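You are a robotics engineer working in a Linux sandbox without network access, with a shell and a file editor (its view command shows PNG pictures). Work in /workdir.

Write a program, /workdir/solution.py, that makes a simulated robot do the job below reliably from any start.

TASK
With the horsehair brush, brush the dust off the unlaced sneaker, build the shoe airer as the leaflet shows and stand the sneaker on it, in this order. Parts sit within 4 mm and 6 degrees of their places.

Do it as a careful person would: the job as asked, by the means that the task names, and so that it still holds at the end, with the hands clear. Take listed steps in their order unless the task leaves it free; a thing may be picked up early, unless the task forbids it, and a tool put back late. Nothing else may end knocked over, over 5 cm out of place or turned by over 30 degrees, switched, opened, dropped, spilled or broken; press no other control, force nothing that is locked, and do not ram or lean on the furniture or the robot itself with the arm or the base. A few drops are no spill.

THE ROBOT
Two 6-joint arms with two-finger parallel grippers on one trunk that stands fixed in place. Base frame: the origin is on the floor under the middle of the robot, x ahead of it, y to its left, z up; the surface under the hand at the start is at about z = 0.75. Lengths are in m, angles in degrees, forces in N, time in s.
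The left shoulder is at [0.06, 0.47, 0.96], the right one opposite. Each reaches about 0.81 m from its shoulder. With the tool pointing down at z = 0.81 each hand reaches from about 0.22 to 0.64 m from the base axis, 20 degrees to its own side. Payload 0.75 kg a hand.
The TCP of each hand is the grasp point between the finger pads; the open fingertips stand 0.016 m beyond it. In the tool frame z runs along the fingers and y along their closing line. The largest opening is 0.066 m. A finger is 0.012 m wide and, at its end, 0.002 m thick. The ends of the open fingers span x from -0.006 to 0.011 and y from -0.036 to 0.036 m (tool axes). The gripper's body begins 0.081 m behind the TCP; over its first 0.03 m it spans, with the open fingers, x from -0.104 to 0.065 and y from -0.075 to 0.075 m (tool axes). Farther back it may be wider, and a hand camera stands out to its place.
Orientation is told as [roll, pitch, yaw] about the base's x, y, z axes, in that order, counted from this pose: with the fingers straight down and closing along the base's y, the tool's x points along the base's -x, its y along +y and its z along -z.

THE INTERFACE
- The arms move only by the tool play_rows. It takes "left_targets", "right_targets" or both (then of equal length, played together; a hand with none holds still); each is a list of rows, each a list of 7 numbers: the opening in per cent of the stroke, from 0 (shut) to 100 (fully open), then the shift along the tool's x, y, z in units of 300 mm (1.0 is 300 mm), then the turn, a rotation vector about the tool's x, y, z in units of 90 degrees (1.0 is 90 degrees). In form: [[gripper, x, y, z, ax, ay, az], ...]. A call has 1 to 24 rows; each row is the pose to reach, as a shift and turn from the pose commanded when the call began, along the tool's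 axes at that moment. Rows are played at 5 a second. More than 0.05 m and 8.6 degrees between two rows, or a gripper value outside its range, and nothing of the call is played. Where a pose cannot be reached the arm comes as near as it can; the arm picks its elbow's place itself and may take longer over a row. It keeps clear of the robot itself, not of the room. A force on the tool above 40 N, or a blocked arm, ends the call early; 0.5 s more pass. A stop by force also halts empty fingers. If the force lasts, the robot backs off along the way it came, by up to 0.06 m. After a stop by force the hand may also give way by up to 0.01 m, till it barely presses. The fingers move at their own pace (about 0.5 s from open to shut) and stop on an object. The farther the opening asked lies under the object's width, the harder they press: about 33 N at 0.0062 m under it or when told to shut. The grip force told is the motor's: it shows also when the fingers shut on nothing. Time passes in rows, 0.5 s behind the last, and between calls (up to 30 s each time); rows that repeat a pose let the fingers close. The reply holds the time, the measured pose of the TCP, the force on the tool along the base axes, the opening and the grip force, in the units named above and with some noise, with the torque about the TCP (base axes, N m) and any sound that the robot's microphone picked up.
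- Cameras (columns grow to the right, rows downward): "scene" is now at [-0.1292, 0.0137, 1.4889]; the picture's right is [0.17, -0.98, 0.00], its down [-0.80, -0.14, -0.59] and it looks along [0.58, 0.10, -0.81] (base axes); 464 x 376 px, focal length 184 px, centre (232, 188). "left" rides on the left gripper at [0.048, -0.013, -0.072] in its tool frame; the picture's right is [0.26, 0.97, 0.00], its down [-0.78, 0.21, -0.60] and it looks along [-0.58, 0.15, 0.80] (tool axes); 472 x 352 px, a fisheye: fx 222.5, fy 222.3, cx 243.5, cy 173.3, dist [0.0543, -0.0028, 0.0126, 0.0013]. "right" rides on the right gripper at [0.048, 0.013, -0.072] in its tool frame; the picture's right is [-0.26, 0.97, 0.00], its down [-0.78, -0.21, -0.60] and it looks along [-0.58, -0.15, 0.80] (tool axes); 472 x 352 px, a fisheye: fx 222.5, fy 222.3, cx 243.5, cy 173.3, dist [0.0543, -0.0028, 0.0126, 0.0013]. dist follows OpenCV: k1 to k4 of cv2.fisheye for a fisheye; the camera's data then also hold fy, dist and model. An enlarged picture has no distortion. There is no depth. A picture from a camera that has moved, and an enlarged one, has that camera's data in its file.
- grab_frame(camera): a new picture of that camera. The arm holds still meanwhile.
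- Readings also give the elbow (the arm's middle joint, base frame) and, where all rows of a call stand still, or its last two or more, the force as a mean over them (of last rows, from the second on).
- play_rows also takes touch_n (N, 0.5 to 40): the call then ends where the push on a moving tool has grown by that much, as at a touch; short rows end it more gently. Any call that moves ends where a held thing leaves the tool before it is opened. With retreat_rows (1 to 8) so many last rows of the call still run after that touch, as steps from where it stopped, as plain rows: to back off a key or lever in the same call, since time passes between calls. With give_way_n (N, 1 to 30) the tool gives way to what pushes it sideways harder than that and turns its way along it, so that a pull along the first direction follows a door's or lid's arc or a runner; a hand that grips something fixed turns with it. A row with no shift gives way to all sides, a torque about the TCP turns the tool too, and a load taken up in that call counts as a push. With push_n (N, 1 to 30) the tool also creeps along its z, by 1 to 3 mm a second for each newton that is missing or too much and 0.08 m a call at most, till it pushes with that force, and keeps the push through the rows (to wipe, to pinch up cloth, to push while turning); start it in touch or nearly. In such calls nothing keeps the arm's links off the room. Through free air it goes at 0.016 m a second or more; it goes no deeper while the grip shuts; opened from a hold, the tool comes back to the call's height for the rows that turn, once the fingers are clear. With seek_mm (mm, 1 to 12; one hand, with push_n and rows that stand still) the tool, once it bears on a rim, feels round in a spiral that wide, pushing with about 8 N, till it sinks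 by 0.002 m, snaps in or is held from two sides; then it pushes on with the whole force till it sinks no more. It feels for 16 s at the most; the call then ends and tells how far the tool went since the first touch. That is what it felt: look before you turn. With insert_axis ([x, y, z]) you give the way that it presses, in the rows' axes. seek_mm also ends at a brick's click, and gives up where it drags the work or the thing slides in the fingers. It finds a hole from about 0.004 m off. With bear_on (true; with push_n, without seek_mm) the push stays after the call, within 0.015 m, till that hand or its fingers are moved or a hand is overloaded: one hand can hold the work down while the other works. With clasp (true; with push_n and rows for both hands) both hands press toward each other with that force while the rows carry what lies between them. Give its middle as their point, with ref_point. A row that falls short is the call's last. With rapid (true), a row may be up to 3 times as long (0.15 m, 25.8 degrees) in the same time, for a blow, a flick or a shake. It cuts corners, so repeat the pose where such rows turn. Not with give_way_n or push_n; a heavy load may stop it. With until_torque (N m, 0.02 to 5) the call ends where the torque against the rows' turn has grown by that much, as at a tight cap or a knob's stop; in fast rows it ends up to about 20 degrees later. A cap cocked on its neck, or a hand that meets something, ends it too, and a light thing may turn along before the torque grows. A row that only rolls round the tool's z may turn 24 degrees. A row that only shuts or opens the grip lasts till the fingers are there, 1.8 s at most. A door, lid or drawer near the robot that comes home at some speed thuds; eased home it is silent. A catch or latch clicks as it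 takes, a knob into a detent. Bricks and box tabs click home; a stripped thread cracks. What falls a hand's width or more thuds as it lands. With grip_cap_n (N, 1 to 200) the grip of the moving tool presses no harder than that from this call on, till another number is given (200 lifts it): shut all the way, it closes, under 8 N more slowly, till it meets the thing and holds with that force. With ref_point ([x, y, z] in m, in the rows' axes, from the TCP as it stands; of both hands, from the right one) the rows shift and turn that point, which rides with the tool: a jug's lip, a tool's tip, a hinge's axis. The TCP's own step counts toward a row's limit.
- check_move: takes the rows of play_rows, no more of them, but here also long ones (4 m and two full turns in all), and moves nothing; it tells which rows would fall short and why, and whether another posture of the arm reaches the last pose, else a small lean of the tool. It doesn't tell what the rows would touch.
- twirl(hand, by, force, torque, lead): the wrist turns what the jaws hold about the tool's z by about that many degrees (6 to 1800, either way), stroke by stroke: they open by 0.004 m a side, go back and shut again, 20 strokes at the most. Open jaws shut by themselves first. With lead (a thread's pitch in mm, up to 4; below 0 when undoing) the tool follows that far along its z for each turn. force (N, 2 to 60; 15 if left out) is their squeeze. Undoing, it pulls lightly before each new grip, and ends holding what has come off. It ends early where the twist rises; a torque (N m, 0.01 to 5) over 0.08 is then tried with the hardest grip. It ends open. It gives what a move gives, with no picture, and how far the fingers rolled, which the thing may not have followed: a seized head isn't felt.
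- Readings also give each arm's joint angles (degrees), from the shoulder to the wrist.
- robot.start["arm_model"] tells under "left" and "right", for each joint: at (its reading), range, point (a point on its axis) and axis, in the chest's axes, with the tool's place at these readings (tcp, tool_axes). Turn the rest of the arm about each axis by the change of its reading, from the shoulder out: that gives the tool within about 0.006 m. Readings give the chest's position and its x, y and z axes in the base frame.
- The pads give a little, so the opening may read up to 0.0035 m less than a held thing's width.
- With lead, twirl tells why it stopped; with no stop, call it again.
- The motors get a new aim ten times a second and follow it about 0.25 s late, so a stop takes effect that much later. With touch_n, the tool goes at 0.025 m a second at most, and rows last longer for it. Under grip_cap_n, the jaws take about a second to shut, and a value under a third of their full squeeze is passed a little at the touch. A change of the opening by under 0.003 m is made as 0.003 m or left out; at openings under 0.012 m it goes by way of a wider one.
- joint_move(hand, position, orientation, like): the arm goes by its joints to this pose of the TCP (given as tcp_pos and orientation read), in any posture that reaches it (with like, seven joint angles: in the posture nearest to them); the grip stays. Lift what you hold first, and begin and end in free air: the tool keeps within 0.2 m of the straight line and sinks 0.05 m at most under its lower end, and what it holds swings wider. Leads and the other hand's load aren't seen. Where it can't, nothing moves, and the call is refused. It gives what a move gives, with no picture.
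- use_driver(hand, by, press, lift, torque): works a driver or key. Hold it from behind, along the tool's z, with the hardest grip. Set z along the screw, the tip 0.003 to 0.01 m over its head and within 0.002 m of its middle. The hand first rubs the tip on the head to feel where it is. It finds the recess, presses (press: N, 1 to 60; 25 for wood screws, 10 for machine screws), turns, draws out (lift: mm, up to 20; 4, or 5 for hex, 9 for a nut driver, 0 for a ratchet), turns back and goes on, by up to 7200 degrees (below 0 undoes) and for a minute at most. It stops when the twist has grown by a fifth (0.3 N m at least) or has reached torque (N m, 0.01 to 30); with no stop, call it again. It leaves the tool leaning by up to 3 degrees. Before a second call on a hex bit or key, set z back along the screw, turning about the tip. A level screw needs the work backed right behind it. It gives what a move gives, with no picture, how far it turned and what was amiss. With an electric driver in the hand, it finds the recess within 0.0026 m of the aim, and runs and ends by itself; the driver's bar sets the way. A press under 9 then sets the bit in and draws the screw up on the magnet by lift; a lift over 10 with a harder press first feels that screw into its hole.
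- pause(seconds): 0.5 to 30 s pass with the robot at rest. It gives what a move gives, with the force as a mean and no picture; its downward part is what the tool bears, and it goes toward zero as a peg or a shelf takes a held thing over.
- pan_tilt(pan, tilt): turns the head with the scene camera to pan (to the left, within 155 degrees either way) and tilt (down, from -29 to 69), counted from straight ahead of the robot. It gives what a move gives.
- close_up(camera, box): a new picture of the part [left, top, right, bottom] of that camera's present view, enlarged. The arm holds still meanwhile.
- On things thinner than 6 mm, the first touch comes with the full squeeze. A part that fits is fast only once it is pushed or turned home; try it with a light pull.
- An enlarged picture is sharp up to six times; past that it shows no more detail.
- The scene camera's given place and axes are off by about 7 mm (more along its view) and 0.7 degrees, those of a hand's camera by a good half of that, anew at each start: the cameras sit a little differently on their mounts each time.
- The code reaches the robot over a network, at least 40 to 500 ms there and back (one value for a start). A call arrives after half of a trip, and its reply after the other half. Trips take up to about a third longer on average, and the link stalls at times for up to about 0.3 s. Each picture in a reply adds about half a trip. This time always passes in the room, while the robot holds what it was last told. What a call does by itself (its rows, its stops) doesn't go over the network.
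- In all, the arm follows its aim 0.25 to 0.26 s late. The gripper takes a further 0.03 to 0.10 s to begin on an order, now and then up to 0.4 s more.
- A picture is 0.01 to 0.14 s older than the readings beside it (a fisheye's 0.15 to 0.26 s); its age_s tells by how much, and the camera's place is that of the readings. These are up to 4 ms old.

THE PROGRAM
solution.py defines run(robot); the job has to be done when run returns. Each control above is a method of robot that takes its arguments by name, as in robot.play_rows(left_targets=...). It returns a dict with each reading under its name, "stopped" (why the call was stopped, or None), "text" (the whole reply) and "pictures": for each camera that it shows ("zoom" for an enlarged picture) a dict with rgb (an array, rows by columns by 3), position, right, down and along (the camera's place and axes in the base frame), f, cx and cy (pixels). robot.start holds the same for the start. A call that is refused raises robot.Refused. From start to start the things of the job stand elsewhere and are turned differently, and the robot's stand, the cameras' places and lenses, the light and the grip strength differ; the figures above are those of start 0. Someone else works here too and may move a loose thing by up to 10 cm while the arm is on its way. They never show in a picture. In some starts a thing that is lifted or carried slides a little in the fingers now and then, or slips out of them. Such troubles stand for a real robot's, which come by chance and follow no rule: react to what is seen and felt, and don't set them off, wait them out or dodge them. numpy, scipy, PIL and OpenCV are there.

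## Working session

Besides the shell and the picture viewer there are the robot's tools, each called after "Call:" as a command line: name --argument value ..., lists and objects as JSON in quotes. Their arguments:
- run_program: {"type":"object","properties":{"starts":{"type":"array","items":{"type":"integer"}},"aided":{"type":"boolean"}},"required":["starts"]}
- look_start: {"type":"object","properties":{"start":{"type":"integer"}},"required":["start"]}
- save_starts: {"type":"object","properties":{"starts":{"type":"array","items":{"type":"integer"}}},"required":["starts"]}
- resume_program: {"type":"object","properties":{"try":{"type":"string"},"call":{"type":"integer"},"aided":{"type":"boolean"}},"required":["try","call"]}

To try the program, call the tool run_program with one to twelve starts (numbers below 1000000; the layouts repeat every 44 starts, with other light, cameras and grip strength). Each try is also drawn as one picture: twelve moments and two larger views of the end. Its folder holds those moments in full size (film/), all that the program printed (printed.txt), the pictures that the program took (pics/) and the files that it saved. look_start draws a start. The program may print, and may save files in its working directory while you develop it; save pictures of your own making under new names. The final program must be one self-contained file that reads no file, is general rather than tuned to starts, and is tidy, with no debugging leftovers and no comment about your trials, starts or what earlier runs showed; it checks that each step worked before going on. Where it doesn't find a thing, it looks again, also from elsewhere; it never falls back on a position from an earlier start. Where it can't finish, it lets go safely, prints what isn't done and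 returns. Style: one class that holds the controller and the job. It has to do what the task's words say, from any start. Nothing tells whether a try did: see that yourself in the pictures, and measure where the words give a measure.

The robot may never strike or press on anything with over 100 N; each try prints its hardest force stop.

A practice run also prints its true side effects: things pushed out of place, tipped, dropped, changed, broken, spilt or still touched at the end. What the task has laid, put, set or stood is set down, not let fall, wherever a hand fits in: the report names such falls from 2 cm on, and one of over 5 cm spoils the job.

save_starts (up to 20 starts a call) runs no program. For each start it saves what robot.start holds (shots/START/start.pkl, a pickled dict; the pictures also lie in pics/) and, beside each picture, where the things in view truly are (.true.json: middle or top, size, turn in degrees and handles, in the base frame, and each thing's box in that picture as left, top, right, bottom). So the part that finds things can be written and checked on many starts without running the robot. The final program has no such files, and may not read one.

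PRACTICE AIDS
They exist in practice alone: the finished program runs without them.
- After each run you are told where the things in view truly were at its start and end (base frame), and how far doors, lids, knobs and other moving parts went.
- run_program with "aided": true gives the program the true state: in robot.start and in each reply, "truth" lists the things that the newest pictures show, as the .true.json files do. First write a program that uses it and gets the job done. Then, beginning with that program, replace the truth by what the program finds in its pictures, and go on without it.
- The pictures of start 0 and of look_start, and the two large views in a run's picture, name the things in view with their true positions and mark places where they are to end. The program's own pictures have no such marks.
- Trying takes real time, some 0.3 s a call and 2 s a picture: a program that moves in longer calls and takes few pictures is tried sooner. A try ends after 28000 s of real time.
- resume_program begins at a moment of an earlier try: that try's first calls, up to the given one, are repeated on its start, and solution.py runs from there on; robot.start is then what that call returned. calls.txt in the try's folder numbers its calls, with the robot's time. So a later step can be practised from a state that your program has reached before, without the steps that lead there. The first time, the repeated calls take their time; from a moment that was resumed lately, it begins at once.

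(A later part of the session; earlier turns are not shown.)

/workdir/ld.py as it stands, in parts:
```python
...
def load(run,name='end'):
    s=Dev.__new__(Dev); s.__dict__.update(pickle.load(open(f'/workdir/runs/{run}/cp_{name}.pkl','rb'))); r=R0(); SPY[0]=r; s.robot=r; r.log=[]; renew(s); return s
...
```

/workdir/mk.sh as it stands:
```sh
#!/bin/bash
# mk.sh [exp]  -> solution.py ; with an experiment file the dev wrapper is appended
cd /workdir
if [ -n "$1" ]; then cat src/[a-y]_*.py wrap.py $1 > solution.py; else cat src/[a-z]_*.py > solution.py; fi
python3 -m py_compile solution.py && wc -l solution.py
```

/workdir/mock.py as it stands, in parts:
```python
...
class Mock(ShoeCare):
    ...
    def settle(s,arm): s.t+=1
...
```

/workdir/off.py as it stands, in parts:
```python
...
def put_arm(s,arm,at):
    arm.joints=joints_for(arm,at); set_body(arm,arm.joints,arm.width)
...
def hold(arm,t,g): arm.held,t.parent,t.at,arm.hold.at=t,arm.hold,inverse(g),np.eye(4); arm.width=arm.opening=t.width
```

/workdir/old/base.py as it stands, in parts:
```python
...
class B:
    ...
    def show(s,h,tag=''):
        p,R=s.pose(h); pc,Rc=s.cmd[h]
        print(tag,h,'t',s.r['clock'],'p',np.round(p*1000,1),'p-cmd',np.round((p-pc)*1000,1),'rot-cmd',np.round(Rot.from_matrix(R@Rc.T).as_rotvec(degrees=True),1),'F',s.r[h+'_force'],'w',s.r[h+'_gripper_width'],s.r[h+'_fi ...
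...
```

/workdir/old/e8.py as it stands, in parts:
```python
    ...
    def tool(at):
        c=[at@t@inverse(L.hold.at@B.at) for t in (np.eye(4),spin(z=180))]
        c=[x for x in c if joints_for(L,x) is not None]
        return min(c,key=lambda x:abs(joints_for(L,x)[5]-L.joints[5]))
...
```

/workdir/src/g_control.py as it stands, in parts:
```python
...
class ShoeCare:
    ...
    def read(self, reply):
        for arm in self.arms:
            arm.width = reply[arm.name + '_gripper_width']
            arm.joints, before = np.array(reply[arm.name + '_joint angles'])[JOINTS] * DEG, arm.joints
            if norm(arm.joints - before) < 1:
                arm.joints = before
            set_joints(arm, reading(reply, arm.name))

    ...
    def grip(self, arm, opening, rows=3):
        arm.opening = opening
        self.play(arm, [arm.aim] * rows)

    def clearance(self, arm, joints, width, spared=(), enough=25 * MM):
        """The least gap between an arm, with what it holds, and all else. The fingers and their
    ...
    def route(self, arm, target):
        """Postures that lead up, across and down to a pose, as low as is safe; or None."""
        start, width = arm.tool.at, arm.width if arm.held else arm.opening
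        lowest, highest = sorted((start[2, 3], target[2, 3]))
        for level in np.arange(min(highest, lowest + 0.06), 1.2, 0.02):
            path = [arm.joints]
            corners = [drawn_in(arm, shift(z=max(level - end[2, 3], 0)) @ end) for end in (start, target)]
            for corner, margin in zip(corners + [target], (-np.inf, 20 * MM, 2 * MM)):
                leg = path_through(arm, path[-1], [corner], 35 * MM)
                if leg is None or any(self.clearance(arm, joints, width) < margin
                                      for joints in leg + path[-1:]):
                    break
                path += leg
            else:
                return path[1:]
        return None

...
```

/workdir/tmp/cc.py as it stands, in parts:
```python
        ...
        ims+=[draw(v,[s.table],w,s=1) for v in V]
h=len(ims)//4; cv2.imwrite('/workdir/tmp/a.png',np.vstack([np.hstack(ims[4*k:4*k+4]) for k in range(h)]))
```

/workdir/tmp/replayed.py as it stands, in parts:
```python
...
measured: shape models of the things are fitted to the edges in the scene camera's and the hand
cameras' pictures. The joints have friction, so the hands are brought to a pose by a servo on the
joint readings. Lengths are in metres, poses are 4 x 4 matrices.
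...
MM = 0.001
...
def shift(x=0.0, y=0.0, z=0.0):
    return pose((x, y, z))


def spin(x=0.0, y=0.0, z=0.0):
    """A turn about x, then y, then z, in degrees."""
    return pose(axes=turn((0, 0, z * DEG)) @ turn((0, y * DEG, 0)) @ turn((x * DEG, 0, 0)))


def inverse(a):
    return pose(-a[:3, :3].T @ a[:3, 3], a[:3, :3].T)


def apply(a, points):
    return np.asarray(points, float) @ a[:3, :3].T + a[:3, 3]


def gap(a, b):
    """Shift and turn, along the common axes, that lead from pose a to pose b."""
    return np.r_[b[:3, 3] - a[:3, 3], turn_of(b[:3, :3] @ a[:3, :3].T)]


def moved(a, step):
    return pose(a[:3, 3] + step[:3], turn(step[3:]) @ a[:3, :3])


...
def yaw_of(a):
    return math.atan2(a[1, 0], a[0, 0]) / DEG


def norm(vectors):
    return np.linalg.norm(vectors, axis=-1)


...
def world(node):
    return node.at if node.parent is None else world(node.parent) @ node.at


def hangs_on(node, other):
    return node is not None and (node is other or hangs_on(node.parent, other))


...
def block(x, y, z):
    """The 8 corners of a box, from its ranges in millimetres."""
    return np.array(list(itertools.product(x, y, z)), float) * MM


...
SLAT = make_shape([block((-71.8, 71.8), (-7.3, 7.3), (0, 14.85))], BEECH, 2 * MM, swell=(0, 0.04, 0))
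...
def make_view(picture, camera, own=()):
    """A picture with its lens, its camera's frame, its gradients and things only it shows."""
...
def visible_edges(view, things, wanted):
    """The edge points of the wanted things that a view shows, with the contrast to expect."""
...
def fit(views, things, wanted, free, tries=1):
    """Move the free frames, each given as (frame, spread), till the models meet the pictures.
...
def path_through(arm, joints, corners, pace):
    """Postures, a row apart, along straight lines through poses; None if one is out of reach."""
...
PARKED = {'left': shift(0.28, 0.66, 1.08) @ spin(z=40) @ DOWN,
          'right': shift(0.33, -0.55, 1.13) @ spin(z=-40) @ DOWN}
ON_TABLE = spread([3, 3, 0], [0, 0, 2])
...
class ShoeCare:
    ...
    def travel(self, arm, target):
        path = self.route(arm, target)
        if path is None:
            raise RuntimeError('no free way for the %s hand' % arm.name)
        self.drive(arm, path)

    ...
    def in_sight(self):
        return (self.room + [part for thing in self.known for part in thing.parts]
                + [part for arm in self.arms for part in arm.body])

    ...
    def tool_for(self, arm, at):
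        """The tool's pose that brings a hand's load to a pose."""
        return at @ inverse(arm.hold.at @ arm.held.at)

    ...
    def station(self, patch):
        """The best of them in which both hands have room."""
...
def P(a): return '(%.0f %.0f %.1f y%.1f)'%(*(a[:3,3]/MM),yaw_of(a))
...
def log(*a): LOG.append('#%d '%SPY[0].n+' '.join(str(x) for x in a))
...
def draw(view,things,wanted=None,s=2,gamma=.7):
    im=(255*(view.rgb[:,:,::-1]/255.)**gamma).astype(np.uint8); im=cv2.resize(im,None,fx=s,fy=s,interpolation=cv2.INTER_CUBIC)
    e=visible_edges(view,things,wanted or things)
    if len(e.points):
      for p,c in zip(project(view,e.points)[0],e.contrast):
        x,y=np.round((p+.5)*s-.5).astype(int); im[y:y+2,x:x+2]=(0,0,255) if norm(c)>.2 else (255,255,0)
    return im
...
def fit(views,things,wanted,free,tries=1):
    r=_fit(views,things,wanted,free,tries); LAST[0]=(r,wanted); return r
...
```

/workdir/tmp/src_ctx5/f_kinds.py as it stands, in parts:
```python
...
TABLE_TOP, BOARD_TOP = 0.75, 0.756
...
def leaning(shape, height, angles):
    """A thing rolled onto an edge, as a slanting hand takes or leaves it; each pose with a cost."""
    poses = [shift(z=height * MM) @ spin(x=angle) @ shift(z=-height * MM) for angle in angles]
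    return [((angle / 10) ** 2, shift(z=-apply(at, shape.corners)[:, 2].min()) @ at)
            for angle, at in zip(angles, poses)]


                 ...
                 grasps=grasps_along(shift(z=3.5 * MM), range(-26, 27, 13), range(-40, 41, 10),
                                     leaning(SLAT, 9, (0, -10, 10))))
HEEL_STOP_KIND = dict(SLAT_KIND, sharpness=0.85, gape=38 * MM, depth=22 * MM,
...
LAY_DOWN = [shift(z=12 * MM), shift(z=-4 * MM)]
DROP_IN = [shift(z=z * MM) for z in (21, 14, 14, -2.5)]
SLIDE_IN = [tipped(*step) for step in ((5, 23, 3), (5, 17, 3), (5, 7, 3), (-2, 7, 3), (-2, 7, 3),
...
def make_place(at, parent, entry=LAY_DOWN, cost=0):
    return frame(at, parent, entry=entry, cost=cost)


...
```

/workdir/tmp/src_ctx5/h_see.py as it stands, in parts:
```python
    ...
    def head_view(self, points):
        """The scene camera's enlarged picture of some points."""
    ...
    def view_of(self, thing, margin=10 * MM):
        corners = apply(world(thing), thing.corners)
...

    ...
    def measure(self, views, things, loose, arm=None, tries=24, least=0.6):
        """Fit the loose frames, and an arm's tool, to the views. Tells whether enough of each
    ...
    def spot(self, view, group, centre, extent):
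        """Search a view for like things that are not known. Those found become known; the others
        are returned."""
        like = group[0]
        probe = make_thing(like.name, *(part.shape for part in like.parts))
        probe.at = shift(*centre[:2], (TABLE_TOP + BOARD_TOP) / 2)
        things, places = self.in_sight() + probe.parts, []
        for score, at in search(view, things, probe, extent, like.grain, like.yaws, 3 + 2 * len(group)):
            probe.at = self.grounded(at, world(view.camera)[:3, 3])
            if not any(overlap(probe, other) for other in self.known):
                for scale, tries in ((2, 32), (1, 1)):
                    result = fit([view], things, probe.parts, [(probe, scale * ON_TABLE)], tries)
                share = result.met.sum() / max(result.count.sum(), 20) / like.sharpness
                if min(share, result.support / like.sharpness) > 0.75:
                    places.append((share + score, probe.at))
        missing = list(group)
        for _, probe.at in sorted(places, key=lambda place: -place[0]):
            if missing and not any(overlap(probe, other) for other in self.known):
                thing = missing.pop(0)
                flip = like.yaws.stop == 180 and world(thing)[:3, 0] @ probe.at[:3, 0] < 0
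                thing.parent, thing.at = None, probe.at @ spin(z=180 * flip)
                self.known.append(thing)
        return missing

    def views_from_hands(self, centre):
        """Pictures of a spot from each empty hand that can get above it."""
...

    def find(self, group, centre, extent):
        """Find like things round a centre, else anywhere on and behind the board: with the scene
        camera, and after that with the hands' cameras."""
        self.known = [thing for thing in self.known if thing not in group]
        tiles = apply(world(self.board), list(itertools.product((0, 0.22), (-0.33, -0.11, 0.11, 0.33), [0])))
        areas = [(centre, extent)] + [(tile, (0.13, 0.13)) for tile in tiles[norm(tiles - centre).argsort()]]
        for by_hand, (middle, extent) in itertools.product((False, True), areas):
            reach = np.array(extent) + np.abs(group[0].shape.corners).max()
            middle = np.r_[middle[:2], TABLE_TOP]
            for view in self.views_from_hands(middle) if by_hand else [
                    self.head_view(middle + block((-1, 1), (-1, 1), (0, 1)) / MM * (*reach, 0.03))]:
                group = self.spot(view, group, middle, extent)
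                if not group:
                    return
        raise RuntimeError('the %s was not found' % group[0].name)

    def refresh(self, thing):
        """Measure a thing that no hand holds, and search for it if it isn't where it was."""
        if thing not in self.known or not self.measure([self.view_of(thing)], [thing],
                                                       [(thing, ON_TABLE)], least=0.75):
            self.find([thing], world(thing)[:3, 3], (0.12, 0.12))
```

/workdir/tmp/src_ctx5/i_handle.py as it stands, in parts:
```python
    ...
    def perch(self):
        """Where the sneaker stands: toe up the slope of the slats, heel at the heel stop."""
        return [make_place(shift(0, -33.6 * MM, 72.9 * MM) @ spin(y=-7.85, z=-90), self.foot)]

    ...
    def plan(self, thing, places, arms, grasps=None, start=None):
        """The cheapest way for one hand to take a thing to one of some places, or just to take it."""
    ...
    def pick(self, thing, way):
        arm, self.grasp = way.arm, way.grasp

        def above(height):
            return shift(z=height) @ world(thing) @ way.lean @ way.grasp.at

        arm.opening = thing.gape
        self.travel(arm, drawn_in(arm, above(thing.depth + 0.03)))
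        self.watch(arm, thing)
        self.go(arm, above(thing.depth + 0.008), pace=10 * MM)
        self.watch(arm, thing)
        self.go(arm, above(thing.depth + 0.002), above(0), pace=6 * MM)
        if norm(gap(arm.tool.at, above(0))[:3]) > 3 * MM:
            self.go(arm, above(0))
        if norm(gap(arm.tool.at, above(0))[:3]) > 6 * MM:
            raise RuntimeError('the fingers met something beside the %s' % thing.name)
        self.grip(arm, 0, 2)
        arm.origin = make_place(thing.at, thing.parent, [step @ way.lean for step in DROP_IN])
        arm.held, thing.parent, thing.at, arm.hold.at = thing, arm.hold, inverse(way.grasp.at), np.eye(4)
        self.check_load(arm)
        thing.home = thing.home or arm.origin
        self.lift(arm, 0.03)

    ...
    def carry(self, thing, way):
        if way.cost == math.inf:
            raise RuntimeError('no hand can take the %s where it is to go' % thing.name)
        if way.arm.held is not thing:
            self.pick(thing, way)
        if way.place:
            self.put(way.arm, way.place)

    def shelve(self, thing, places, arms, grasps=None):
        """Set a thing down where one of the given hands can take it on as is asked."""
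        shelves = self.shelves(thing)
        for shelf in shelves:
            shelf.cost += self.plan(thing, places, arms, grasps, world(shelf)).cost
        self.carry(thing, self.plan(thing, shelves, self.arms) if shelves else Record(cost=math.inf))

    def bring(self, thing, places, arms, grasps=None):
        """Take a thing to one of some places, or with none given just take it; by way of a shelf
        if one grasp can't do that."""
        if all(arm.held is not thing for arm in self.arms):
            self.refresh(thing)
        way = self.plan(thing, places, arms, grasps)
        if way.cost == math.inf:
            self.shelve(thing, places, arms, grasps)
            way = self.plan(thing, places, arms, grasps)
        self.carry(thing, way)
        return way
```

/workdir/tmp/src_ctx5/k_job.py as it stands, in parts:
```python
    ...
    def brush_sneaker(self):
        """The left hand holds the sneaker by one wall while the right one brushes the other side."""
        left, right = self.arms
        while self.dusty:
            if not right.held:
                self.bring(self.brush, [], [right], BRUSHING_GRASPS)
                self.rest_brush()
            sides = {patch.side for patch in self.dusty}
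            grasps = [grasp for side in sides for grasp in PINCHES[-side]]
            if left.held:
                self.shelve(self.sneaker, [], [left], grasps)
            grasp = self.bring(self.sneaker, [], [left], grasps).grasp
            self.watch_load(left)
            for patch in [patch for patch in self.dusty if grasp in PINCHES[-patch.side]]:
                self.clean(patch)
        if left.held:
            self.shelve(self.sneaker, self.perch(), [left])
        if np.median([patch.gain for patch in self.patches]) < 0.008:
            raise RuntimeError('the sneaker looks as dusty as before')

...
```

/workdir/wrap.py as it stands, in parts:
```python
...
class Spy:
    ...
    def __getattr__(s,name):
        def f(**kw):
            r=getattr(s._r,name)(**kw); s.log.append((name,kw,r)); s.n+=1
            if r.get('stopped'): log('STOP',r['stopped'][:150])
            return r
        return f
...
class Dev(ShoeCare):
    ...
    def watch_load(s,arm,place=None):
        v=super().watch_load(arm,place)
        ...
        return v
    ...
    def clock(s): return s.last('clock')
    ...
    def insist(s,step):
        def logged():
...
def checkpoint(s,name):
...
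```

```bash
cd /workdir && G=. W=200 ./ev 026_start91 250 272; G=. W=200 ./ev 026_start105 140 153;  ls runs/026_start91/m026[0-9]* runs/026_start91/m027*
```

```text
#250 m slat OK 76/107 444/471 s0.82 (315 -127 846.8 y0.1) TRUE(4 -110 851 y-90 t2) err(-1.9 1.4 3.2) tool[-0.1 0 0.5 0 0.1 0] [0 0 -0.1 0 0 0] foot[-0.1 0 0 0 0 0] 0.5s
#250 off place [1.7 1.8 22.2 0.2 0.1 -0.1] F [0 0 3]
#253 m slat OK 77/105 410/448 s0.83 (314 -128 828.0 y0.2) TRUE(4 -111 833 y-90 t1) err(-2.2 1.3 2.4) tool[0.1 -0.3 -0.2 -0.1 -0.1 -0.1] [-0.5 0 0.2 0.1 1.7 0.2] foot[0.3 0.2 0 0 0 0] 0.4s
#253 off place [1.3 0.7 3.3 0.1 1 -0.1] F [-1 -3 13]
#256 m slat OK 78/111 418/451 s0.83 (311 -129 850.9 y-0.0) TRUE(1 -111 856 y-90 t1) err(-2.3 0.6 2.4) tool[0.2 0 -0.2 0.1 0 0] [-0.2 0 0.3 0 -0.1 0] foot[-0.2 -0.1 0 0 0 0.1] 0.5s
#256 off place [-1.9 0 26.3 -0.1 1.5 -0.3] F [1 -1 -5]
#259 m slat BAD 75/109 435/465 s0.79 (316 -128 846.1 y0.7) TRUE(5 -110 851 y-89 t1) err(-2.1 0.9 2.5) tool[0 0 0 0 0 0] [0 0 0 0 0 0] foot[0 0 0 0 0 0] 0.5s
#259 m slat OK 79/113 435/465 s0.79 (315 -128 846.7 y0.6) TRUE(5 -110 851 y-89 t1) err(-2.6 0.6 3.1) tool[0 -0.3 0.7 0 0 -0.1] [0.5 0 -0.1 0.3 0 -0.1] foot[0 0 0 0 0 0] 0.8s
#259 off place [2 1 22 0 0 0.2] F [0 1 3]
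#262 m slat OK 71/100 405/450 s0.83 (318 -128 827.7 y0.1) TRUE(7 -110 833 y-90 t1) err(-2.1 0.4 2.1) tool[0.2 0.1 -0.5 -0.1 0 0] [-1.1 0 0.4 0 1.7 0.1] foot[0.2 0.2 0 0 0 0] 0.5s
#262 off place [4.3 0.7 3.1 0 0.9 -0.2] F [-1 -2 16]
#266 m slat BAD 69/78 s0.59 (313 -129 824.6 y0.3) TRUE(5 -110 833 y-90 t0) err(-4.6 -0.4 -0.9) slat[0 0 0 0 0 0] 0.2s
#266 FIND slat
#267 FOUND (411 -12 756.0 y-89.7)TRUE(1 22 814 y-90 t0) err(97.3 -16.1 -50.6)
#267 RELEASED slat off [98.4 115.8 -68.6 0 0 -90] misplaced [177.3 194.7 68.6] TRUE(1 22 814 y-90 t0) err(97.3 -16.1 -50.6) t=471
#268 m foot OK 554/648 s0.80 (313 -18 756.0 y0.3) foot[-0.1 0.2 0 0 0 0] 0.4s
#269 m side OK 136/170 s0.67 (255 -19 760.0 y0.2) TRUE(-58 0 798 y-90 t0) err(-0.1 -0.7 0.9) side[0.2 0.1 0 0 0 -0.1] 0.3s
#270 m side BAD 83/121 s0.50 (371 -18 760.0 y0.3) TRUE(58 0 798 y-90 t0) err(0.4 -0.1 0.9) side[0 0 0 0 0 0] 0.3s
#270 FIND side
#142 m slat OK 116/134 701/789 s0.89 (408 28 834.1 y0.4) TRUE(1 -68 838 y-90 t1) err(-2.1 0.2 3.5) tool[1.4 -0.2 0.3 0 0 0] [1.1 0.1 -0.8 0 -1.5 -0.2] foot[0.1 -0.1 0 0 0 0] 1.0s
#142 off place [-1 -1.3 15.5 -0.3 -1.3 0.3] F [11 16 -1]
#145 m slat OK 122/137 683/777 s0.91 (412 30 821.5 y0.2) TRUE(5 -67 827 y-90 t1) err(-2.7 0.8 1.9) tool[-0.5 0.3 0.2 -0.1 -0.1 0.1] [-0.4 -0.3 1.4 0.1 0.8 -0.1] foot[0.1 0.1 0 0 0 0] 0.7s
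#145 off place [2.2 0.4 2.9 0.5 0.4 0.1] F [4 6 7]
#149 m slat BAD 70/78 s0.37 (409 30 818.6 y0.2) TRUE(5 -67 827 y-90 t0) err(-4.9 0.5 -1.0) slat[0 0 0 0 0 0] 0.4s
#149 FIND slat
#153 FOUND (506 114 756.0 y-89.7)TRUE(5 -67 827 y-90 t0) err(91.8 85.0 -63.6)
#153 RELEASED slat off [97 84.3 -62.6 0 0 -89.8] misplaced [175.7 163.1 62.6] TRUE(5 -67 827 y-90 t0) err(91.8 85.0 -63.6) t=320
#153 PICK slat left cost 15.7 grasp [-25 0 23 0 -10 0] lean -10 t=320
runs/026_start91/m0262_83.jpg
runs/026_start91/m0266_84.jpg
runs/026_start91/m0268_85.jpg
runs/026_start91/m0269_86.jpg
runs/026_start91/m0270_87.jpg
```

```bash
cd /workdir && cat > tmp/f105.py <<'E'
from ld import *
s=load('026_start105','t1'); LG=pickle.load(open('runs/026_start105/log.pkl','rb'))
bad=[t for t in s.slats if abs(abs(yaw_of(world(t)))-90)<20][0]; print(P(world(bad)))
for i in (150,151,152,153):
    n,kw,r=LG[i]; print(i,n,kw)
v=make_view(LG[153][2]['pictures']['zoom'],s.head)
for a in s.arms: put_arm(s,a,PARKED[a.name])
r=fit([v],s.in_sight(),bad.parts,[(bad,ON_TABLE)],1); print(r.met,r.count,r.support,len(visible_edges(v,bad.parts,bad.parts).points))
cv2.imwrite('tmp/a.png',draw(v,s.in_sight(),bad.parts))
E
./py tmp/f105.py
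```

```text
(506 114 756.0 y-89.7)
150 close_up {'camera': 'scene', 'box': [168.76301277010253, 141.4762957519049, 277.8490012250388, 229.87356225849118]}
151 close_up {'camera': 'scene', 'box': [177.85450583750378, 139.40281726043216, 293.54181914616856, 233.1494332174536]}
152 close_up {'camera': 'scene', 'box': [114.8412388887329, 139.38772732419994, 230.78236760373494, 233.34002128290848]}
153 close_up {'camera': 'scene', 'box': [185.29607900117088, 106.3263650685165, 284.8168316155065, 186.9724921870298]}
[18.] [18.] 0.9999999999676694 103
```

View /workdir/tmp/a.png

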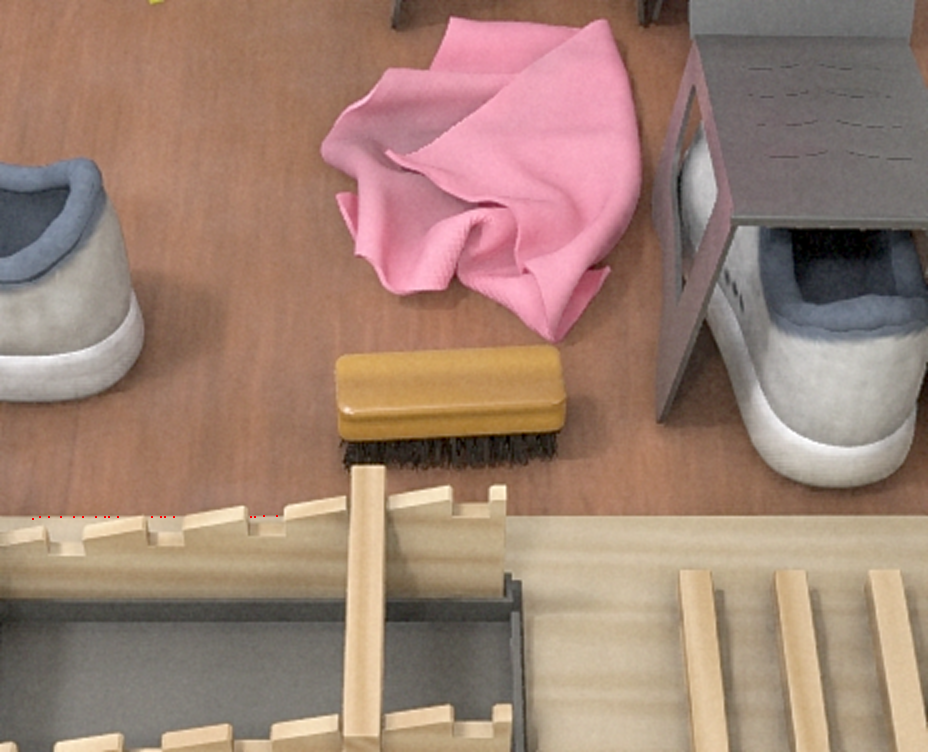

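```bash
cd /workdir && cat > tmp/sub.py <<'E'
def sub(f,a,b,c=1):
    f='/workdir/'+f; s=open(f).read(); assert a in s,(f,a); open(f,'w').write(s.replace(a,b,c))
E
python3 - <<'E'
import sys; sys.path.insert(0,'tmp')
from sub import sub
sub('src/g_control.py','''(-np.inf, 20 * MM, 2 * MM)):
                leg = path_through(arm, path[-1], [corner], 35 * MM)
                if leg is None or any(self.clearance(arm, joints, width) < margin
                                      for joints in leg + path[-1:]):''','''(None, 20 * MM, 2 * MM)):
                leg = path_through(arm, path[-1], [corner], 35 * MM)
                if leg is None or margin and any(self.clearance(arm, joints, width, (), margin) < margin
                                                 for joints in leg + path[-1:]):''')
sub('src/h_see.py','''                share = result.met.sum() / max(result.count.sum(), 20) / like.sharpness
''','''                in_full = len(visible_edges(view, probe.parts, probe.parts).points)
                share = result.met.sum() / max(result.count.sum(), 0.5 * in_full, 20) / like.sharpness
''')
s=open('src/h_see.py').read(); i=s.index('    def find(self')
open('src/h_see.py','w').write(s[:i]+'''    def find(self, group, centre, extent):
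        """Find like things round a centre, else anywhere on and behind the board: with the scene
        camera, and with the hands' cameras."""
        self.known = [thing for thing in self.known if thing not in group]
        tiles = apply(world(self.board), list(itertools.product((0, 0.22), (-0.33, -0.11, 0.11, 0.33), [0])))
        tiles = [(tile, (0.13, 0.13)) for tile in tiles[norm(tiles - centre).argsort()]]
        looks = [(False, centre, extent), (True, centre, extent)]
        looks += [(False, *tile) for tile in tiles] + [(True, *tile) for tile in tiles[:3]]
        for by_hand, middle, extent in looks:
            reach = np.array(extent) + np.abs(group[0].shape.corners).max()
            middle = np.r_[middle[:2], TABLE_TOP]
            for view in self.views_from_hands(middle) if by_hand else [
                    self.head_view(middle + block((-1, 1), (-1, 1), (0, 1)) / MM * (*reach, 0.03))]:
                group = self.spot(view, group, middle, extent)
                if not group:
                    return
        raise RuntimeError('the %s was not found' % group[0].name)

    def refresh(self, thing):
        """Measure a thing that no hand holds, and search for it if it isn't where it was. The
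        parts of the airer hide each other, so less of them has to show."""
        if thing in self.known:
            view = self.view_of(thing, 20 * MM)
            tests = [(1, 24, 0.75), (3, 96, 0.75)] + [(0.3, 1, 0.5)] * hangs_on(thing, self.foot)
            if any(self.measure([view], [thing], [(thing, scale * ON_TABLE)], None, tries, least)
                   for scale, tries, least in tests):
                return
        self.find([thing], world(thing)[:3, 3], (0.12, 0.12))
''')
sub('src/i_handle.py','''        self.grip(arm, 0, 2)
        arm.origin = make_place(thing.at, thing.parent, [step @ way.lean for step in DROP_IN])
        arm.held, thing.parent, thing.at, arm.hold.at = thing, arm.hold, inverse(way.grasp.at), np.eye(4)
''','''        # The fingers centre the thing between them; what is off along their faces stays.
        arm.hold.at = moved(np.eye(4), gap(np.eye(4), inverse(arm.tool.at) @ above(0)) * (1, 0, 1, 0, 1, 0))
        self.grip(arm, 0, 2)
        arm.origin = make_place(thing.at, thing.parent, [step @ way.lean for step in DROP_IN])
        arm.held, thing.parent, thing.at = thing, arm.hold, inverse(way.grasp.at)
''')
sub('src/i_handle.py','''@ spin(y=-7.85, z=-90), self.foot)]''','''@ spin(y=-7.85, z=-90), self.foot, BACK_IN)]''')
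sub('src/f_kinds.py','''DROP_IN = ''','''BACK_IN = [shift(x * MM, 0, z * MM) for x, z in ((7, 14), (4, 3), (1, -3))]
DROP_IN = ''')
sub('src/f_kinds.py','leaning(SLAT, 9, (0, -10, 10))','leaning(SLAT, 9, (0, -10, 10, -20, 20))')
E
grep -n "def install" -A14 src/k_job.py
```

```text
48:    def install(self, group, places):
49-        """Bring the nearest of some like things to a place, till one sits there."""
50-        for share in (0.7, 0.7, 0.7, 0.85, 1):
51-            if any(thing in self.known and sits(thing, places, share) for thing in group):
52-                return
53-            if share < 1:
54-                goal = world(places[0])[:3, 3]
55-                self.bring(min(group, key=lambda thing: norm(world(thing)[:3, 3] - goal)), places, self.arms)
56-        raise RuntimeError('the %s does not sit in its place' % group[0].name)
57-
58-    def build_airer(self):
59-        """As the leaflet shows: the sides, the heel stop at their low end, and the five slats."""
60-        self.refresh(self.foot)
61-        for k in (1, 0):
62-            self.install([self.sides[k]], self.slot(k))
```

```bash
cd /workdir && cat pho.py unwrap.py; ls old; cat old/$(ls -t old | head -1) | head -60; ls runs/024_start3 | grep -v '^m0' 
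```

```text
PH=[]
def photo(s,n):
    K=s.sneaker; L=s.arms[0]
    v=s.view_of(K,.0); s.measure([v],K,[(L.hold,spread([2,2,2],[1.5,1.5,1.5]))],least=.3); log('hold',mmdeg(gap(np.eye(4),L.hold.at)))
    PH.append(dict(rgb=v.rgb.astype(np.uint8),f=v.f,centre=v.centre,at=inverse(world(K))@world(v.camera),tag=n)); pickle.dump(PH,open('ph.pkl','wb'))
from dev import *
import os
def V(s): return make_view(dict(rgb=s['rgb'],f=s['f'],cx=s['centre'][0]+.5,cy=s['centre'][1]+.5),frame(s['at'].copy()))
K=make_thing('sneaker',*SNEAKER)
def surface(v):
    h,w=v.rgb.shape[:2]; yy,xx=np.mgrid[:h:2,:w:2]; d=unit(np.c_[(np.c_[xx.ravel(),yy.ravel()]-v.centre)/v.focal,np.ones(xx.size)])@v.camera.at[:3,:3].T
    dep,idx,_=cast(v.camera.at[:3,3],d,K.parts); P=v.camera.at[:3,3]+d*np.where(idx>=0,dep,0)[:,None]
    return cv2.resize(P.reshape(*xx.shape,3).astype(np.float32),(w,h),interpolation=cv2.INTER_NEAREST),cv2.resize((idx>=0).reshape(xx.shape).astype(np.uint8),(w,h),interpolation=cv2.INTER_NEAREST)
def diff(a,b,gain=2500,grid=True):
    va,vb=V(a),V(b); P,m=surface(va); ga,gb=[np.log(cv2.GaussianBlur(x.rgb,(0,0),1.2)+5) for x in (va,vb)]
    pts=P[m>0][::50]; A=cv2.estimateAffine2D(project(va,pts)[0].astype(np.float32),project(vb,pts)[0].astype(np.float32))[0]
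    H=np.vstack([A,[0,0,1]]).astype(np.float32)
    try: H=cv2.findTransformECC(va.rgb.mean(2),vb.rgb.mean(2),H,cv2.MOTION_HOMOGRAPHY,(3,100,1e-6),cv2.erode(surface(vb)[1],np.ones((3,3))),3)[1]
    except cv2.error: print('ecc failed')
    D=cv2.warpPerspective(gb,H,m.shape[::-1],flags=cv2.INTER_LINEAR|cv2.WARP_INVERSE_MAP)-ga; D=D[...,2]; D-=np.median(D[m>0])
    im=cv2.applyColorMap(np.clip(128+D*gain,0,255).astype(np.uint8),cv2.COLORMAP_JET); src=(255*(va.rgb[:,:,::-1]/255)**.8).astype(np.uint8); im[(m==0)|(va.rgb.mean(2)<70)]=src[(m==0)|(va.rgb.mean(2)<70)]
    if grid:
        for ax,step in ((0,.045),(2,.025)):
            q=np.floor(P[...,ax]/step); e=((np.roll(q,1,0)!=q)|(np.roll(q,1,1)!=q))&(m>0); src[e]=(0,0,255) if ax==0 else (255,0,0)
    return im,src
if __name__=='__main__':
    d=sys.argv[1] if len(sys.argv)>1 else os.popen('./last').read().strip(); PH=pickle.load(open(d+'/ph.pkl','rb'))
    r=[diff(PH[k],PH[k+1]) for k in range(0,len(PH)-1,2)]
    tile([x[0] for x in r]+([x[1] for x in r] if len(r)<5 else []),min(len(r),4))
an1.py
base.py
brs.py
e1.py
e10.py
e11.py
e11x.py
e12.py
e12x.py
e2.py
e3.py
e4.py
e5.py
e6.py
e7.py
e8.py
e9.py
exp.py
fing.py
fing2.py
geo1.py
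geo2.py
kin.py
lag.py
snk0.py
snk1.py
t1.py
t2.py
t3.py
t4.py
t5.py
t6.py
t7.py
v0.py
PH=[]
def photo(s,n):
    K=s.sneaker; L=s.arms[0]
    v=s.view_of(K,.0); s.measure([v],K,[(L.hold,spread([2,2,2],[1.5,1.5,1.5]))],least=.3); log('hold',mmdeg(gap(np.eye(4),L.hold.at)))
    PH.append(dict(rgb=v.rgb.astype(np.uint8),f=v.f,centre=v.centre,at=inverse(world(K))@world(v.camera),tag=n)); pickle.dump(PH,open('ph.pkl','wb'))
RESUME='/workdir/runs/022_start3/cp_both.pkl'
def rub(s,patch,brush,depth):
    right, at = s.arms[1], world(s.sneaker)
    away = shift(*STAND_OFF * at[:3, :3] @ patch.axes[:, 2])
    s.travel(right, away @ s.brush_corners(at, brush, patch, 0)[0])
    corners = s.brush_corners(at, brush, patch, depth)
    s.go(right, *corners, *corners[::-1], away @ corners[0], pace=18 * MM)
    s.rest_brush()
def brace(s,at,patch):
    L=s.arms[0]; t=s.tool_for(L,at); back=shift(*-.012*unit(at[:3,:3]@patch.axes[:,2]+(0,0,.6)))
    s.travel(L,back@t); s.go(L,t,pace=6*MM)
def experiment(s,T):
    L,R=s.arms; K=s.sneaker; B=s.brush
    ps=[p for p in make_patches() if p.side==-s.side]; sts=[]
    for k,patch in enumerate(ps):
        at,brush=s.station(patch); sts.append((at,brush)); brace(s,at,patch); photo(s,'%d all before'%k)
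    for k,(patch,(at,brush)) in enumerate(zip(ps,sts)):
        brace(s,at,patch); photo(s,'%d r0'%k)
        for r,d in enumerate((.007,.009,.011)):
            l0=L.tool.at; rub(s,patch,brush,d); log('left moved',k,r,rel(l0,L.tool.at)); photo(s,'%d r%d'%(k,r+1))
    for k,(patch,(at,brush)) in enumerate(zip(ps,sts)):
        brace(s,at,patch); photo(s,'%d all after'%k)
    checkpoint(s,'side1')
calls.txt
cp_end.pkl
cp_side1.pkl
dev.txt
film
film.png
log.pkl
ph.pkl
pics
printed.txt
solution.py
```

```bash
cd /workdir && python3 - <<'E'
import sys; sys.path.insert(0,'tmp')
from sub import sub
sub('wrap.py',"""            r=getattr(s._r,name)(**kw); s.log.append((name,kw,r)); s.n+=1
""","""            r=getattr(s._r,name)(**kw); s.log.append((name,kw,r)); s.n+=1
            if r.get('clock',0)>globals().get('MAX_CLOCK',1e9): raise KeyboardInterrupt
""")
E
cat > x2.py <<'E'
MAX_TROUBLES=3; MAX_CLOCK=1900
PH=[]
def photos(s,sts,tag):
    L=s.arms[0]; K=s.sneaker
    for k,at in enumerate(sts):
        try:
            s.travel(L,s.tool_for(L,at)); s.settle(L); v=s.watch_load(L)
            PH.append(dict(rgb=v.rgb.astype(np.uint8),f=v.f,centre=v.centre,at=inverse(world(K))@world(v.camera),tag=(tag,k,s._side)))
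        except RuntimeError as e: log('no photo',e)
    pickle.dump(PH,open('ph.pkl','wb'))
_clean=Dev.clean
def clean(s,patch):
    ps=[p for p in s.patches if p.side==patch.side]
    if getattr(s,'_side',0)!=patch.side:
        s._side=patch.side; s._sts=[s.station(ps[k])[0] for k in (7,5,2,0)]; photos(s,s._sts,'before')
    _clean(s,patch)
    if not any(p in s.dusty for p in ps): photos(s,s._sts[::-1],'after'); checkpoint(s,'side%d'%patch.side)
Dev.clean=clean
def experiment(s,T):
    for step in (s.prepare,s.brush_sneaker,s.return_brush,s.build_airer,s.stand_sneaker):
        t=s.insist(step)
        if t: print(t); return
    print('done',s.clock())
E
./mk.sh x2.py; (timeout 300 ./py mock.py qras 6 | cut -c1-400)
```

```text
1733 solution.py
6 brush:R1 sneak:L3 >190,220 sneak:L3 >220,220 [221s] >166,-129 [23s] side:L1 >58,0 side:L1 >-58,0 heel :R13/lean-24 >0,22 heel :L1 >0,110 slat:L15/lean-20 >0,66 slat:R3 >0,22 slat:R2 >0,-22 slat:R2 >0,-66 slat:R3/lean-10 >0,-110 [305s] sneak:L5 >0,-34 [32s] cpu 48 pics 131
```

```bash
cd /workdir && python3 - <<'E'
import sys; sys.path.insert(0,'tmp')
from sub import sub
sub('src/i_handle.py','''    def shelve(self, thing, places, arms, grasps=None):
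        """Set a thing down where one of the given hands can take it on as is asked."""
        shelves = self.shelves(thing)
        for shelf in shelves:
            shelf.cost += self.plan(thing, places, arms, grasps, world(shelf)).cost
        self.carry(thing, self.plan(thing, shelves, self.arms) if shelves else Record(cost=math.inf))
''','''    def relay(self, thing, places, arms, grasps=None):
        """The cheapest way to a shelf from which one of the given hands can take a thing on."""
        shelves = self.shelves(thing)
        for shelf in shelves:
            shelf.cost += 4 + self.plan(thing, places, arms, grasps, world(shelf)).cost
        return self.plan(thing, shelves, self.arms) if shelves else Record(cost=math.inf)
''')
sub('src/i_handle.py','''        if one grasp can't do that."""''','''        if one grasp can hardly do that."""''')
sub('src/i_handle.py','''        if way.cost == math.inf:
            self.shelve(thing, places, arms, grasps)
            way = self.plan(thing, places, arms, grasps)
''','''        relay = self.relay(thing, places, arms, grasps) if way.cost > 10 else way
        if relay.cost < way.cost:
            self.carry(thing, relay)
            way = self.plan(thing, places, arms, grasps)
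''')
sub('src/k_job.py','self.shelve(self.sneaker, [], [left], grasps)','self.carry(self.sneaker, self.relay(self.sneaker, [], [left], grasps))')
sub('src/k_job.py','self.shelve(self.sneaker, self.perch(), [left])','self.carry(self.sneaker, self.relay(self.sneaker, self.perch(), [left]))')
E
./mk.sh x2.py; (timeout 300 ./py mock.py qras 6 | cut -c1-400); (nohup sh -c './py mock.py qras 0 1 2 4 5 7 8 9 10 11 13 14 15 16 18 > tmp/mall.txt 2>&1' >/dev/null 2>&1 &)
```

```text
1734 solution.py
6 brush:R1 sneak:L3 >190,220 sneak:L3 >220,220 [221s] >166,-129 [23s] side:L1 >58,0 side:L1 >-58,0 heel :R17/lean-24 >0,22 heel :L1 >0,110 slat:R12 >0,-22 slat:L6 >0,66 slat:R3 >0,22 slat:R2 >0,-22 slat:R2 >0,-66 slat:R3/lean-10 >0,-110 [331s] sneak:L5 >0,-34 [32s] cpu 95 pics 140
```

Call:
run_program --starts '[138,142,136,147]' --aided true

```text
start 138: the program ran to its end; ended at 960 s after 349 calls; force stops 0; side effects: none; picture: runs/027_start138/film.png
truly, at the start (base frame, m): horsehair brush middle [0.481, -0.094, 0.771], turned -87.0 degrees; unlaced sneaker middle [0.555, 0.139, 0.814], turned -74.0 degrees; notched airer side middle [0.265, 0.31, 0.794], turned -90.0 degrees; notched airer side middle [0.365, 0.31, 0.794], turned -90.0 degrees; heel stop middle [0.315, -0.35, 0.777], turned -90.0 degrees; airer slat middle [0.315, -0.307, 0.763], turned -90.0 degrees; airer slat middle [0.315, -0.264, 0.763], turned -90.0 degrees; airer slat middle [0.315, -0.221, 0.763], turned -90.0 degrees; airer slat middle [0.315, -0.178, 0.763], turned -90.0 degrees; airer slat middle [0.315, -0.135, 0.763], turned -90.0 degrees; shoe stacker middle [0.591, -0.245, 0.824], turned -92.0 degrees; airer foot middle [0.315, 0.035, 0.765], turned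 -90.0 degrees; airer parts board middle [0.315, 0.035, 0.759], turned -90.0 degrees; laced sneaker middle [0.582, -0.243, 0.805], turned 6.0 degrees; tin lid middle [0.53, -0.435, 0.767], turned -80.0 degrees; small spray bottle trigger middle [0.475, -0.565, 0.93], turned to -0.0 degrees (shut 0.0, open 20.0)
truly, at the end (base frame, m): horsehair brush middle [0.286, -0.275, 0.909], turned 0.0 degrees; unlaced sneaker middle [0.571, 0.206, 0.814], turned 86.0 degrees; notched airer side middle [0.265, 0.31, 0.794], turned -90.0 degrees; notched airer side middle [0.365, 0.31, 0.794], turned -90.0 degrees; heel stop middle [0.315, -0.35, 0.777], turned -90.0 degrees; airer slat middle [0.315, -0.307, 0.763], turned -90.0 degrees; airer slat middle [0.315, -0.264, 0.763], turned -90.0 degrees; airer slat middle [0.315, -0.221, 0.763], turned -90.0 degrees; airer slat middle [0.315, -0.178, 0.763], turned -90.0 degrees; airer slat middle [0.315, -0.135, 0.763], turned -90.0 degrees; airer foot middle [0.315, 0.035, 0.765], turned -90.0 degrees; shoe stacker middle [0.591, -0.245, 0.824], turned -92.0 degrees; airer parts board middle [0.315, 0.035, 0.759], turned -90.0 degrees; laced sneaker middle [0.582, -0.243, 0.805], turned 6.0 degrees; tin lid middle [0.53, -0.435, 0.767], turned -80.0 degrees; leaflet middle [0.31, -0.59, 0.883], turned -90.0 degrees
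truly, parts that move: small spray bottle trigger turns from 0 (shut) to 20 (open) degrees: -0 at the start, -0 to -0 on the way, -0 at the end; shoe dryer switch turns from -8 (shut) to 8 (open) degrees: -8 at the start, -8 to -8 on the way, -8 at the end
too many troubles

start 142: the program ran to its end; ended at 383 s after 161 calls; force stops 0; side effects: sneaker on the floor; picture: runs/027_start142/film.png
truly, at the start (base frame, m): horsehair brush middle [0.476, -0.084, 0.771], turned -94.0 degrees; unlaced sneaker middle [0.557, 0.207, 0.814], turned 111.0 degrees; notched airer side middle [0.265, 0.31, 0.794], turned -90.0 degrees; notched airer side middle [0.365, 0.31, 0.794], turned -90.0 degrees; heel stop middle [0.315, -0.35, 0.777], turned -90.0 degrees; airer slat middle [0.315, -0.307, 0.763], turned -90.0 degrees; airer slat middle [0.315, -0.264, 0.763], turned -90.0 degrees; airer slat middle [0.315, -0.221, 0.763], turned -90.0 degrees; airer slat middle [0.315, -0.178, 0.763], turned -90.0 degrees; airer slat middle [0.315, -0.135, 0.763], turned -90.0 degrees; airer foot middle [0.315, 0.035, 0.765], turned -90.0 degrees; airer parts board middle [0.315, 0.035, 0.759], turned -90.0 degrees; shoe stacker middle [0.591, -0.245, 0.824], turned -92.0 degrees; laced sneaker middle [0.582, -0.243, 0.805], turned 6.0 degrees; small spray bottle trigger middle [0.475, -0.565, 0.93], turned to -0.0 degrees (shut 0.0, open 20.0); tin lid middle [0.53, -0.435, 0.767], turned -80.0 degrees
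truly, at the end (base frame, m): horsehair brush middle [0.293, -0.276, 0.915], turned -180.0 degrees; notched airer side middle [0.265, 0.31, 0.794], turned -90.0 degrees; notched airer side middle [0.365, 0.31, 0.794], turned -90.0 degrees; heel stop middle [0.315, -0.35, 0.777], turned -90.0 degrees; airer slat middle [0.315, -0.307, 0.763], turned -90.0 degrees; airer slat middle [0.315, -0.264, 0.763], turned -90.0 degrees; airer slat middle [0.315, -0.221, 0.763], turned -90.0 degrees; airer slat middle [0.315, -0.178, 0.763], turned -90.0 degrees; airer slat middle [0.315, -0.135, 0.763], turned -90.0 degrees; shoe stacker middle [0.591, -0.245, 0.824], turned -92.0 degrees; laced sneaker middle [0.582, -0.243, 0.805], turned 6.0 degrees; tin lid middle [0.53, -0.435, 0.767], turned -80.0 degrees; leaflet middle [0.31, -0.59, 0.883], turned -90.0 degrees; polish tin middle [0.53, -0.435, 0.759], turned -80.0 degrees; airer foot middle [0.315, 0.035, 0.765], turned -90.0 degrees; airer parts board middle [0.315, 0.035, 0.759], turned -90.0 degrees
truly, parts that move: small spray bottle trigger turns from 0 (shut) to 20 (open) degrees: -0 at the start, -0 to -0 on the way, -0 at the end; shoe dryer switch turns from -8 (shut) to 8 (open) degrees: -8 at the start, -8 to -8 on the way, -8 at the end
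too many troubles

start 136: the program ran to its end; ended at 943 s after 320 calls; force stops 0; side effects: sneaker is still touched; picture: runs/027_start136/film.png
truly, at the start (base frame, m): horsehair brush middle [0.496, -0.023, 0.771], turned -79.0 degrees; unlaced sneaker middle [0.571, 0.218, 0.814], turned 58.0 degrees; notched airer side middle [0.265, 0.36, 0.794], turned -90.0 degrees; notched airer side middle [0.365, 0.36, 0.794], turned -90.0 degrees; heel stop middle [0.315, -0.3, 0.777], turned -90.0 degrees; airer slat middle [0.315, -0.257, 0.763], turned -90.0 degrees; airer slat middle [0.315, -0.214, 0.763], turned -90.0 degrees; airer slat middle [0.315, -0.171, 0.763], turned -90.0 degrees; airer slat middle [0.315, -0.128, 0.763], turned -90.0 degrees; airer slat middle [0.359, -0.089, 0.763], turned -83.0 degrees; shoe stacker middle [0.591, -0.195, 0.824], turned -92.0 degrees; airer foot middle [0.315, 0.085, 0.765], turned -90.0 degrees; airer parts board middle [0.315, 0.085, 0.759], turned -90.0 degrees; laced sneaker middle [0.582, -0.193, 0.805], turned 6.0 degrees; small spray bottle trigger middle [0.475, -0.515, 0.93], turned to -0.0 degrees (shut 0.0, open 20.0); tin lid middle [0.53, -0.385, 0.767], turned -80.0 degrees
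truly, at the end (base frame, m): horsehair brush middle [0.29, -0.227, 0.912], turned -1.0 degrees; unlaced sneaker middle [0.493, 0.297, 0.843], turned 95.0 degrees; notched airer side middle [0.265, 0.36, 0.794], turned -90.0 degrees; notched airer side middle [0.365, 0.36, 0.794], turned -90.0 degrees; heel stop middle [0.315, -0.3, 0.777], turned -90.0 degrees; airer slat middle [0.315, -0.257, 0.763], turned -90.0 degrees; airer slat middle [0.315, -0.214, 0.763], turned -90.0 degrees; airer slat middle [0.315, -0.171, 0.763], turned -90.0 degrees; airer slat middle [0.315, -0.128, 0.763], turned -90.0 degrees; airer slat middle [0.359, -0.089, 0.763], turned -83.0 degrees; airer parts board middle [0.315, 0.085, 0.759], turned -90.0 degrees; airer foot middle [0.315, 0.085, 0.765], turned -90.0 degrees; shoe stacker middle [0.591, -0.195, 0.824], turned -92.0 degrees; laced sneaker middle [0.582, -0.193, 0.805], turned 6.0 degrees; microfibre cloth middle [0.67, -0.047, 0.762], its own corners [[0.602, -0.101, 0.757], [0.682, 0.015, 0.768], [0.786, -0.024, 0.752], [0.646, 0.041, 0.768]], 44% lying open; tin lid middle [0.53, -0.385, 0.767], turned -80.0 degrees
truly, parts that move: small spray bottle trigger turns from 0 (shut) to 20 (open) degrees: -0 at the start, -0 to -0 on the way, -0 at the end; shoe dryer switch turns from -8 (shut) to 8 (open) degrees: -8 at the start, -8 to -8 on the way, -8 at the end
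too many troubles

start 147: the program ran to its end; ended at 571 s after 203 calls; force stops 0; side effects: none; picture: runs/027_start147/film.png
truly, at the start (base frame, m): horsehair brush middle [0.51, -0.028, 0.771], turned -91.0 degrees; unlaced sneaker middle [0.575, 0.238, 0.814], turned -96.0 degrees; notched airer side middle [0.265, 0.36, 0.794], turned -90.0 degrees; notched airer side middle [0.365, 0.36, 0.794], turned -90.0 degrees; heel stop middle [0.315, -0.3, 0.777], turned -90.0 degrees; airer slat middle [0.358, -0.257, 0.763], turned -91.0 degrees; airer slat middle [0.315, -0.214, 0.763], turned -90.0 degrees; airer slat middle [0.315, -0.171, 0.763], turned -90.0 degrees; airer slat middle [0.315, -0.128, 0.763], turned -90.0 degrees; airer slat middle [0.331, -0.079, 0.763], turned -83.0 degrees; airer foot middle [0.315, 0.085, 0.765], turned -90.0 degrees; airer parts board middle [0.315, 0.085, 0.759], turned -90.0 degrees; shoe stacker middle [0.591, -0.195, 0.824], turned -92.0 degrees; laced sneaker middle [0.582, -0.193, 0.805], turned 6.0 degrees; tin lid middle [0.53, -0.385, 0.767], turned -80.0 degrees; small spray bottle trigger middle [0.475, -0.515, 0.93], turned to -0.0 degrees (shut 0.0, open 20.0)
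truly, at the end (base frame, m): horsehair brush middle [0.302, -0.1, 0.792], turned -66.0 degrees; unlaced sneaker middle [0.533, 0.304, 0.814], turned -75.0 degrees; notched airer side middle [0.265, 0.36, 0.794], turned -90.0 degrees; notched airer side middle [0.365, 0.36, 0.794], turned -90.0 degrees; heel stop middle [0.315, -0.3, 0.777], turned -90.0 degrees; airer slat middle [0.358, -0.257, 0.763], turned -91.0 degrees; airer slat middle [0.315, -0.214, 0.763], turned -90.0 degrees; airer slat middle [0.315, -0.171, 0.763], turned -90.0 degrees; airer slat middle [0.315, -0.128, 0.763], turned -90.0 degrees; airer slat middle [0.331, -0.079, 0.763], turned -83.0 degrees; airer foot middle [0.315, 0.085, 0.765], turned -90.0 degrees; airer parts board middle [0.315, 0.085, 0.759], turned -90.0 degrees; shoe stacker middle [0.591, -0.195, 0.824], turned -92.0 degrees; laced sneaker middle [0.582, -0.193, 0.805], turned 6.0 degrees; tin lid middle [0.53, -0.385, 0.767], turned -80.0 degrees; microfibre cloth middle [0.67, -0.047, 0.762], its own corners [[0.602, -0.101, 0.757], [0.682, 0.015, 0.768], [0.786, -0.024, 0.752], [0.646, 0.041, 0.768]], 44% lying open
truly, parts that move: small spray bottle trigger turns from 0 (shut) to 20 (open) degrees: -0 at the start, -0 to -0 on the way, -0 at the end
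too many troubles
```

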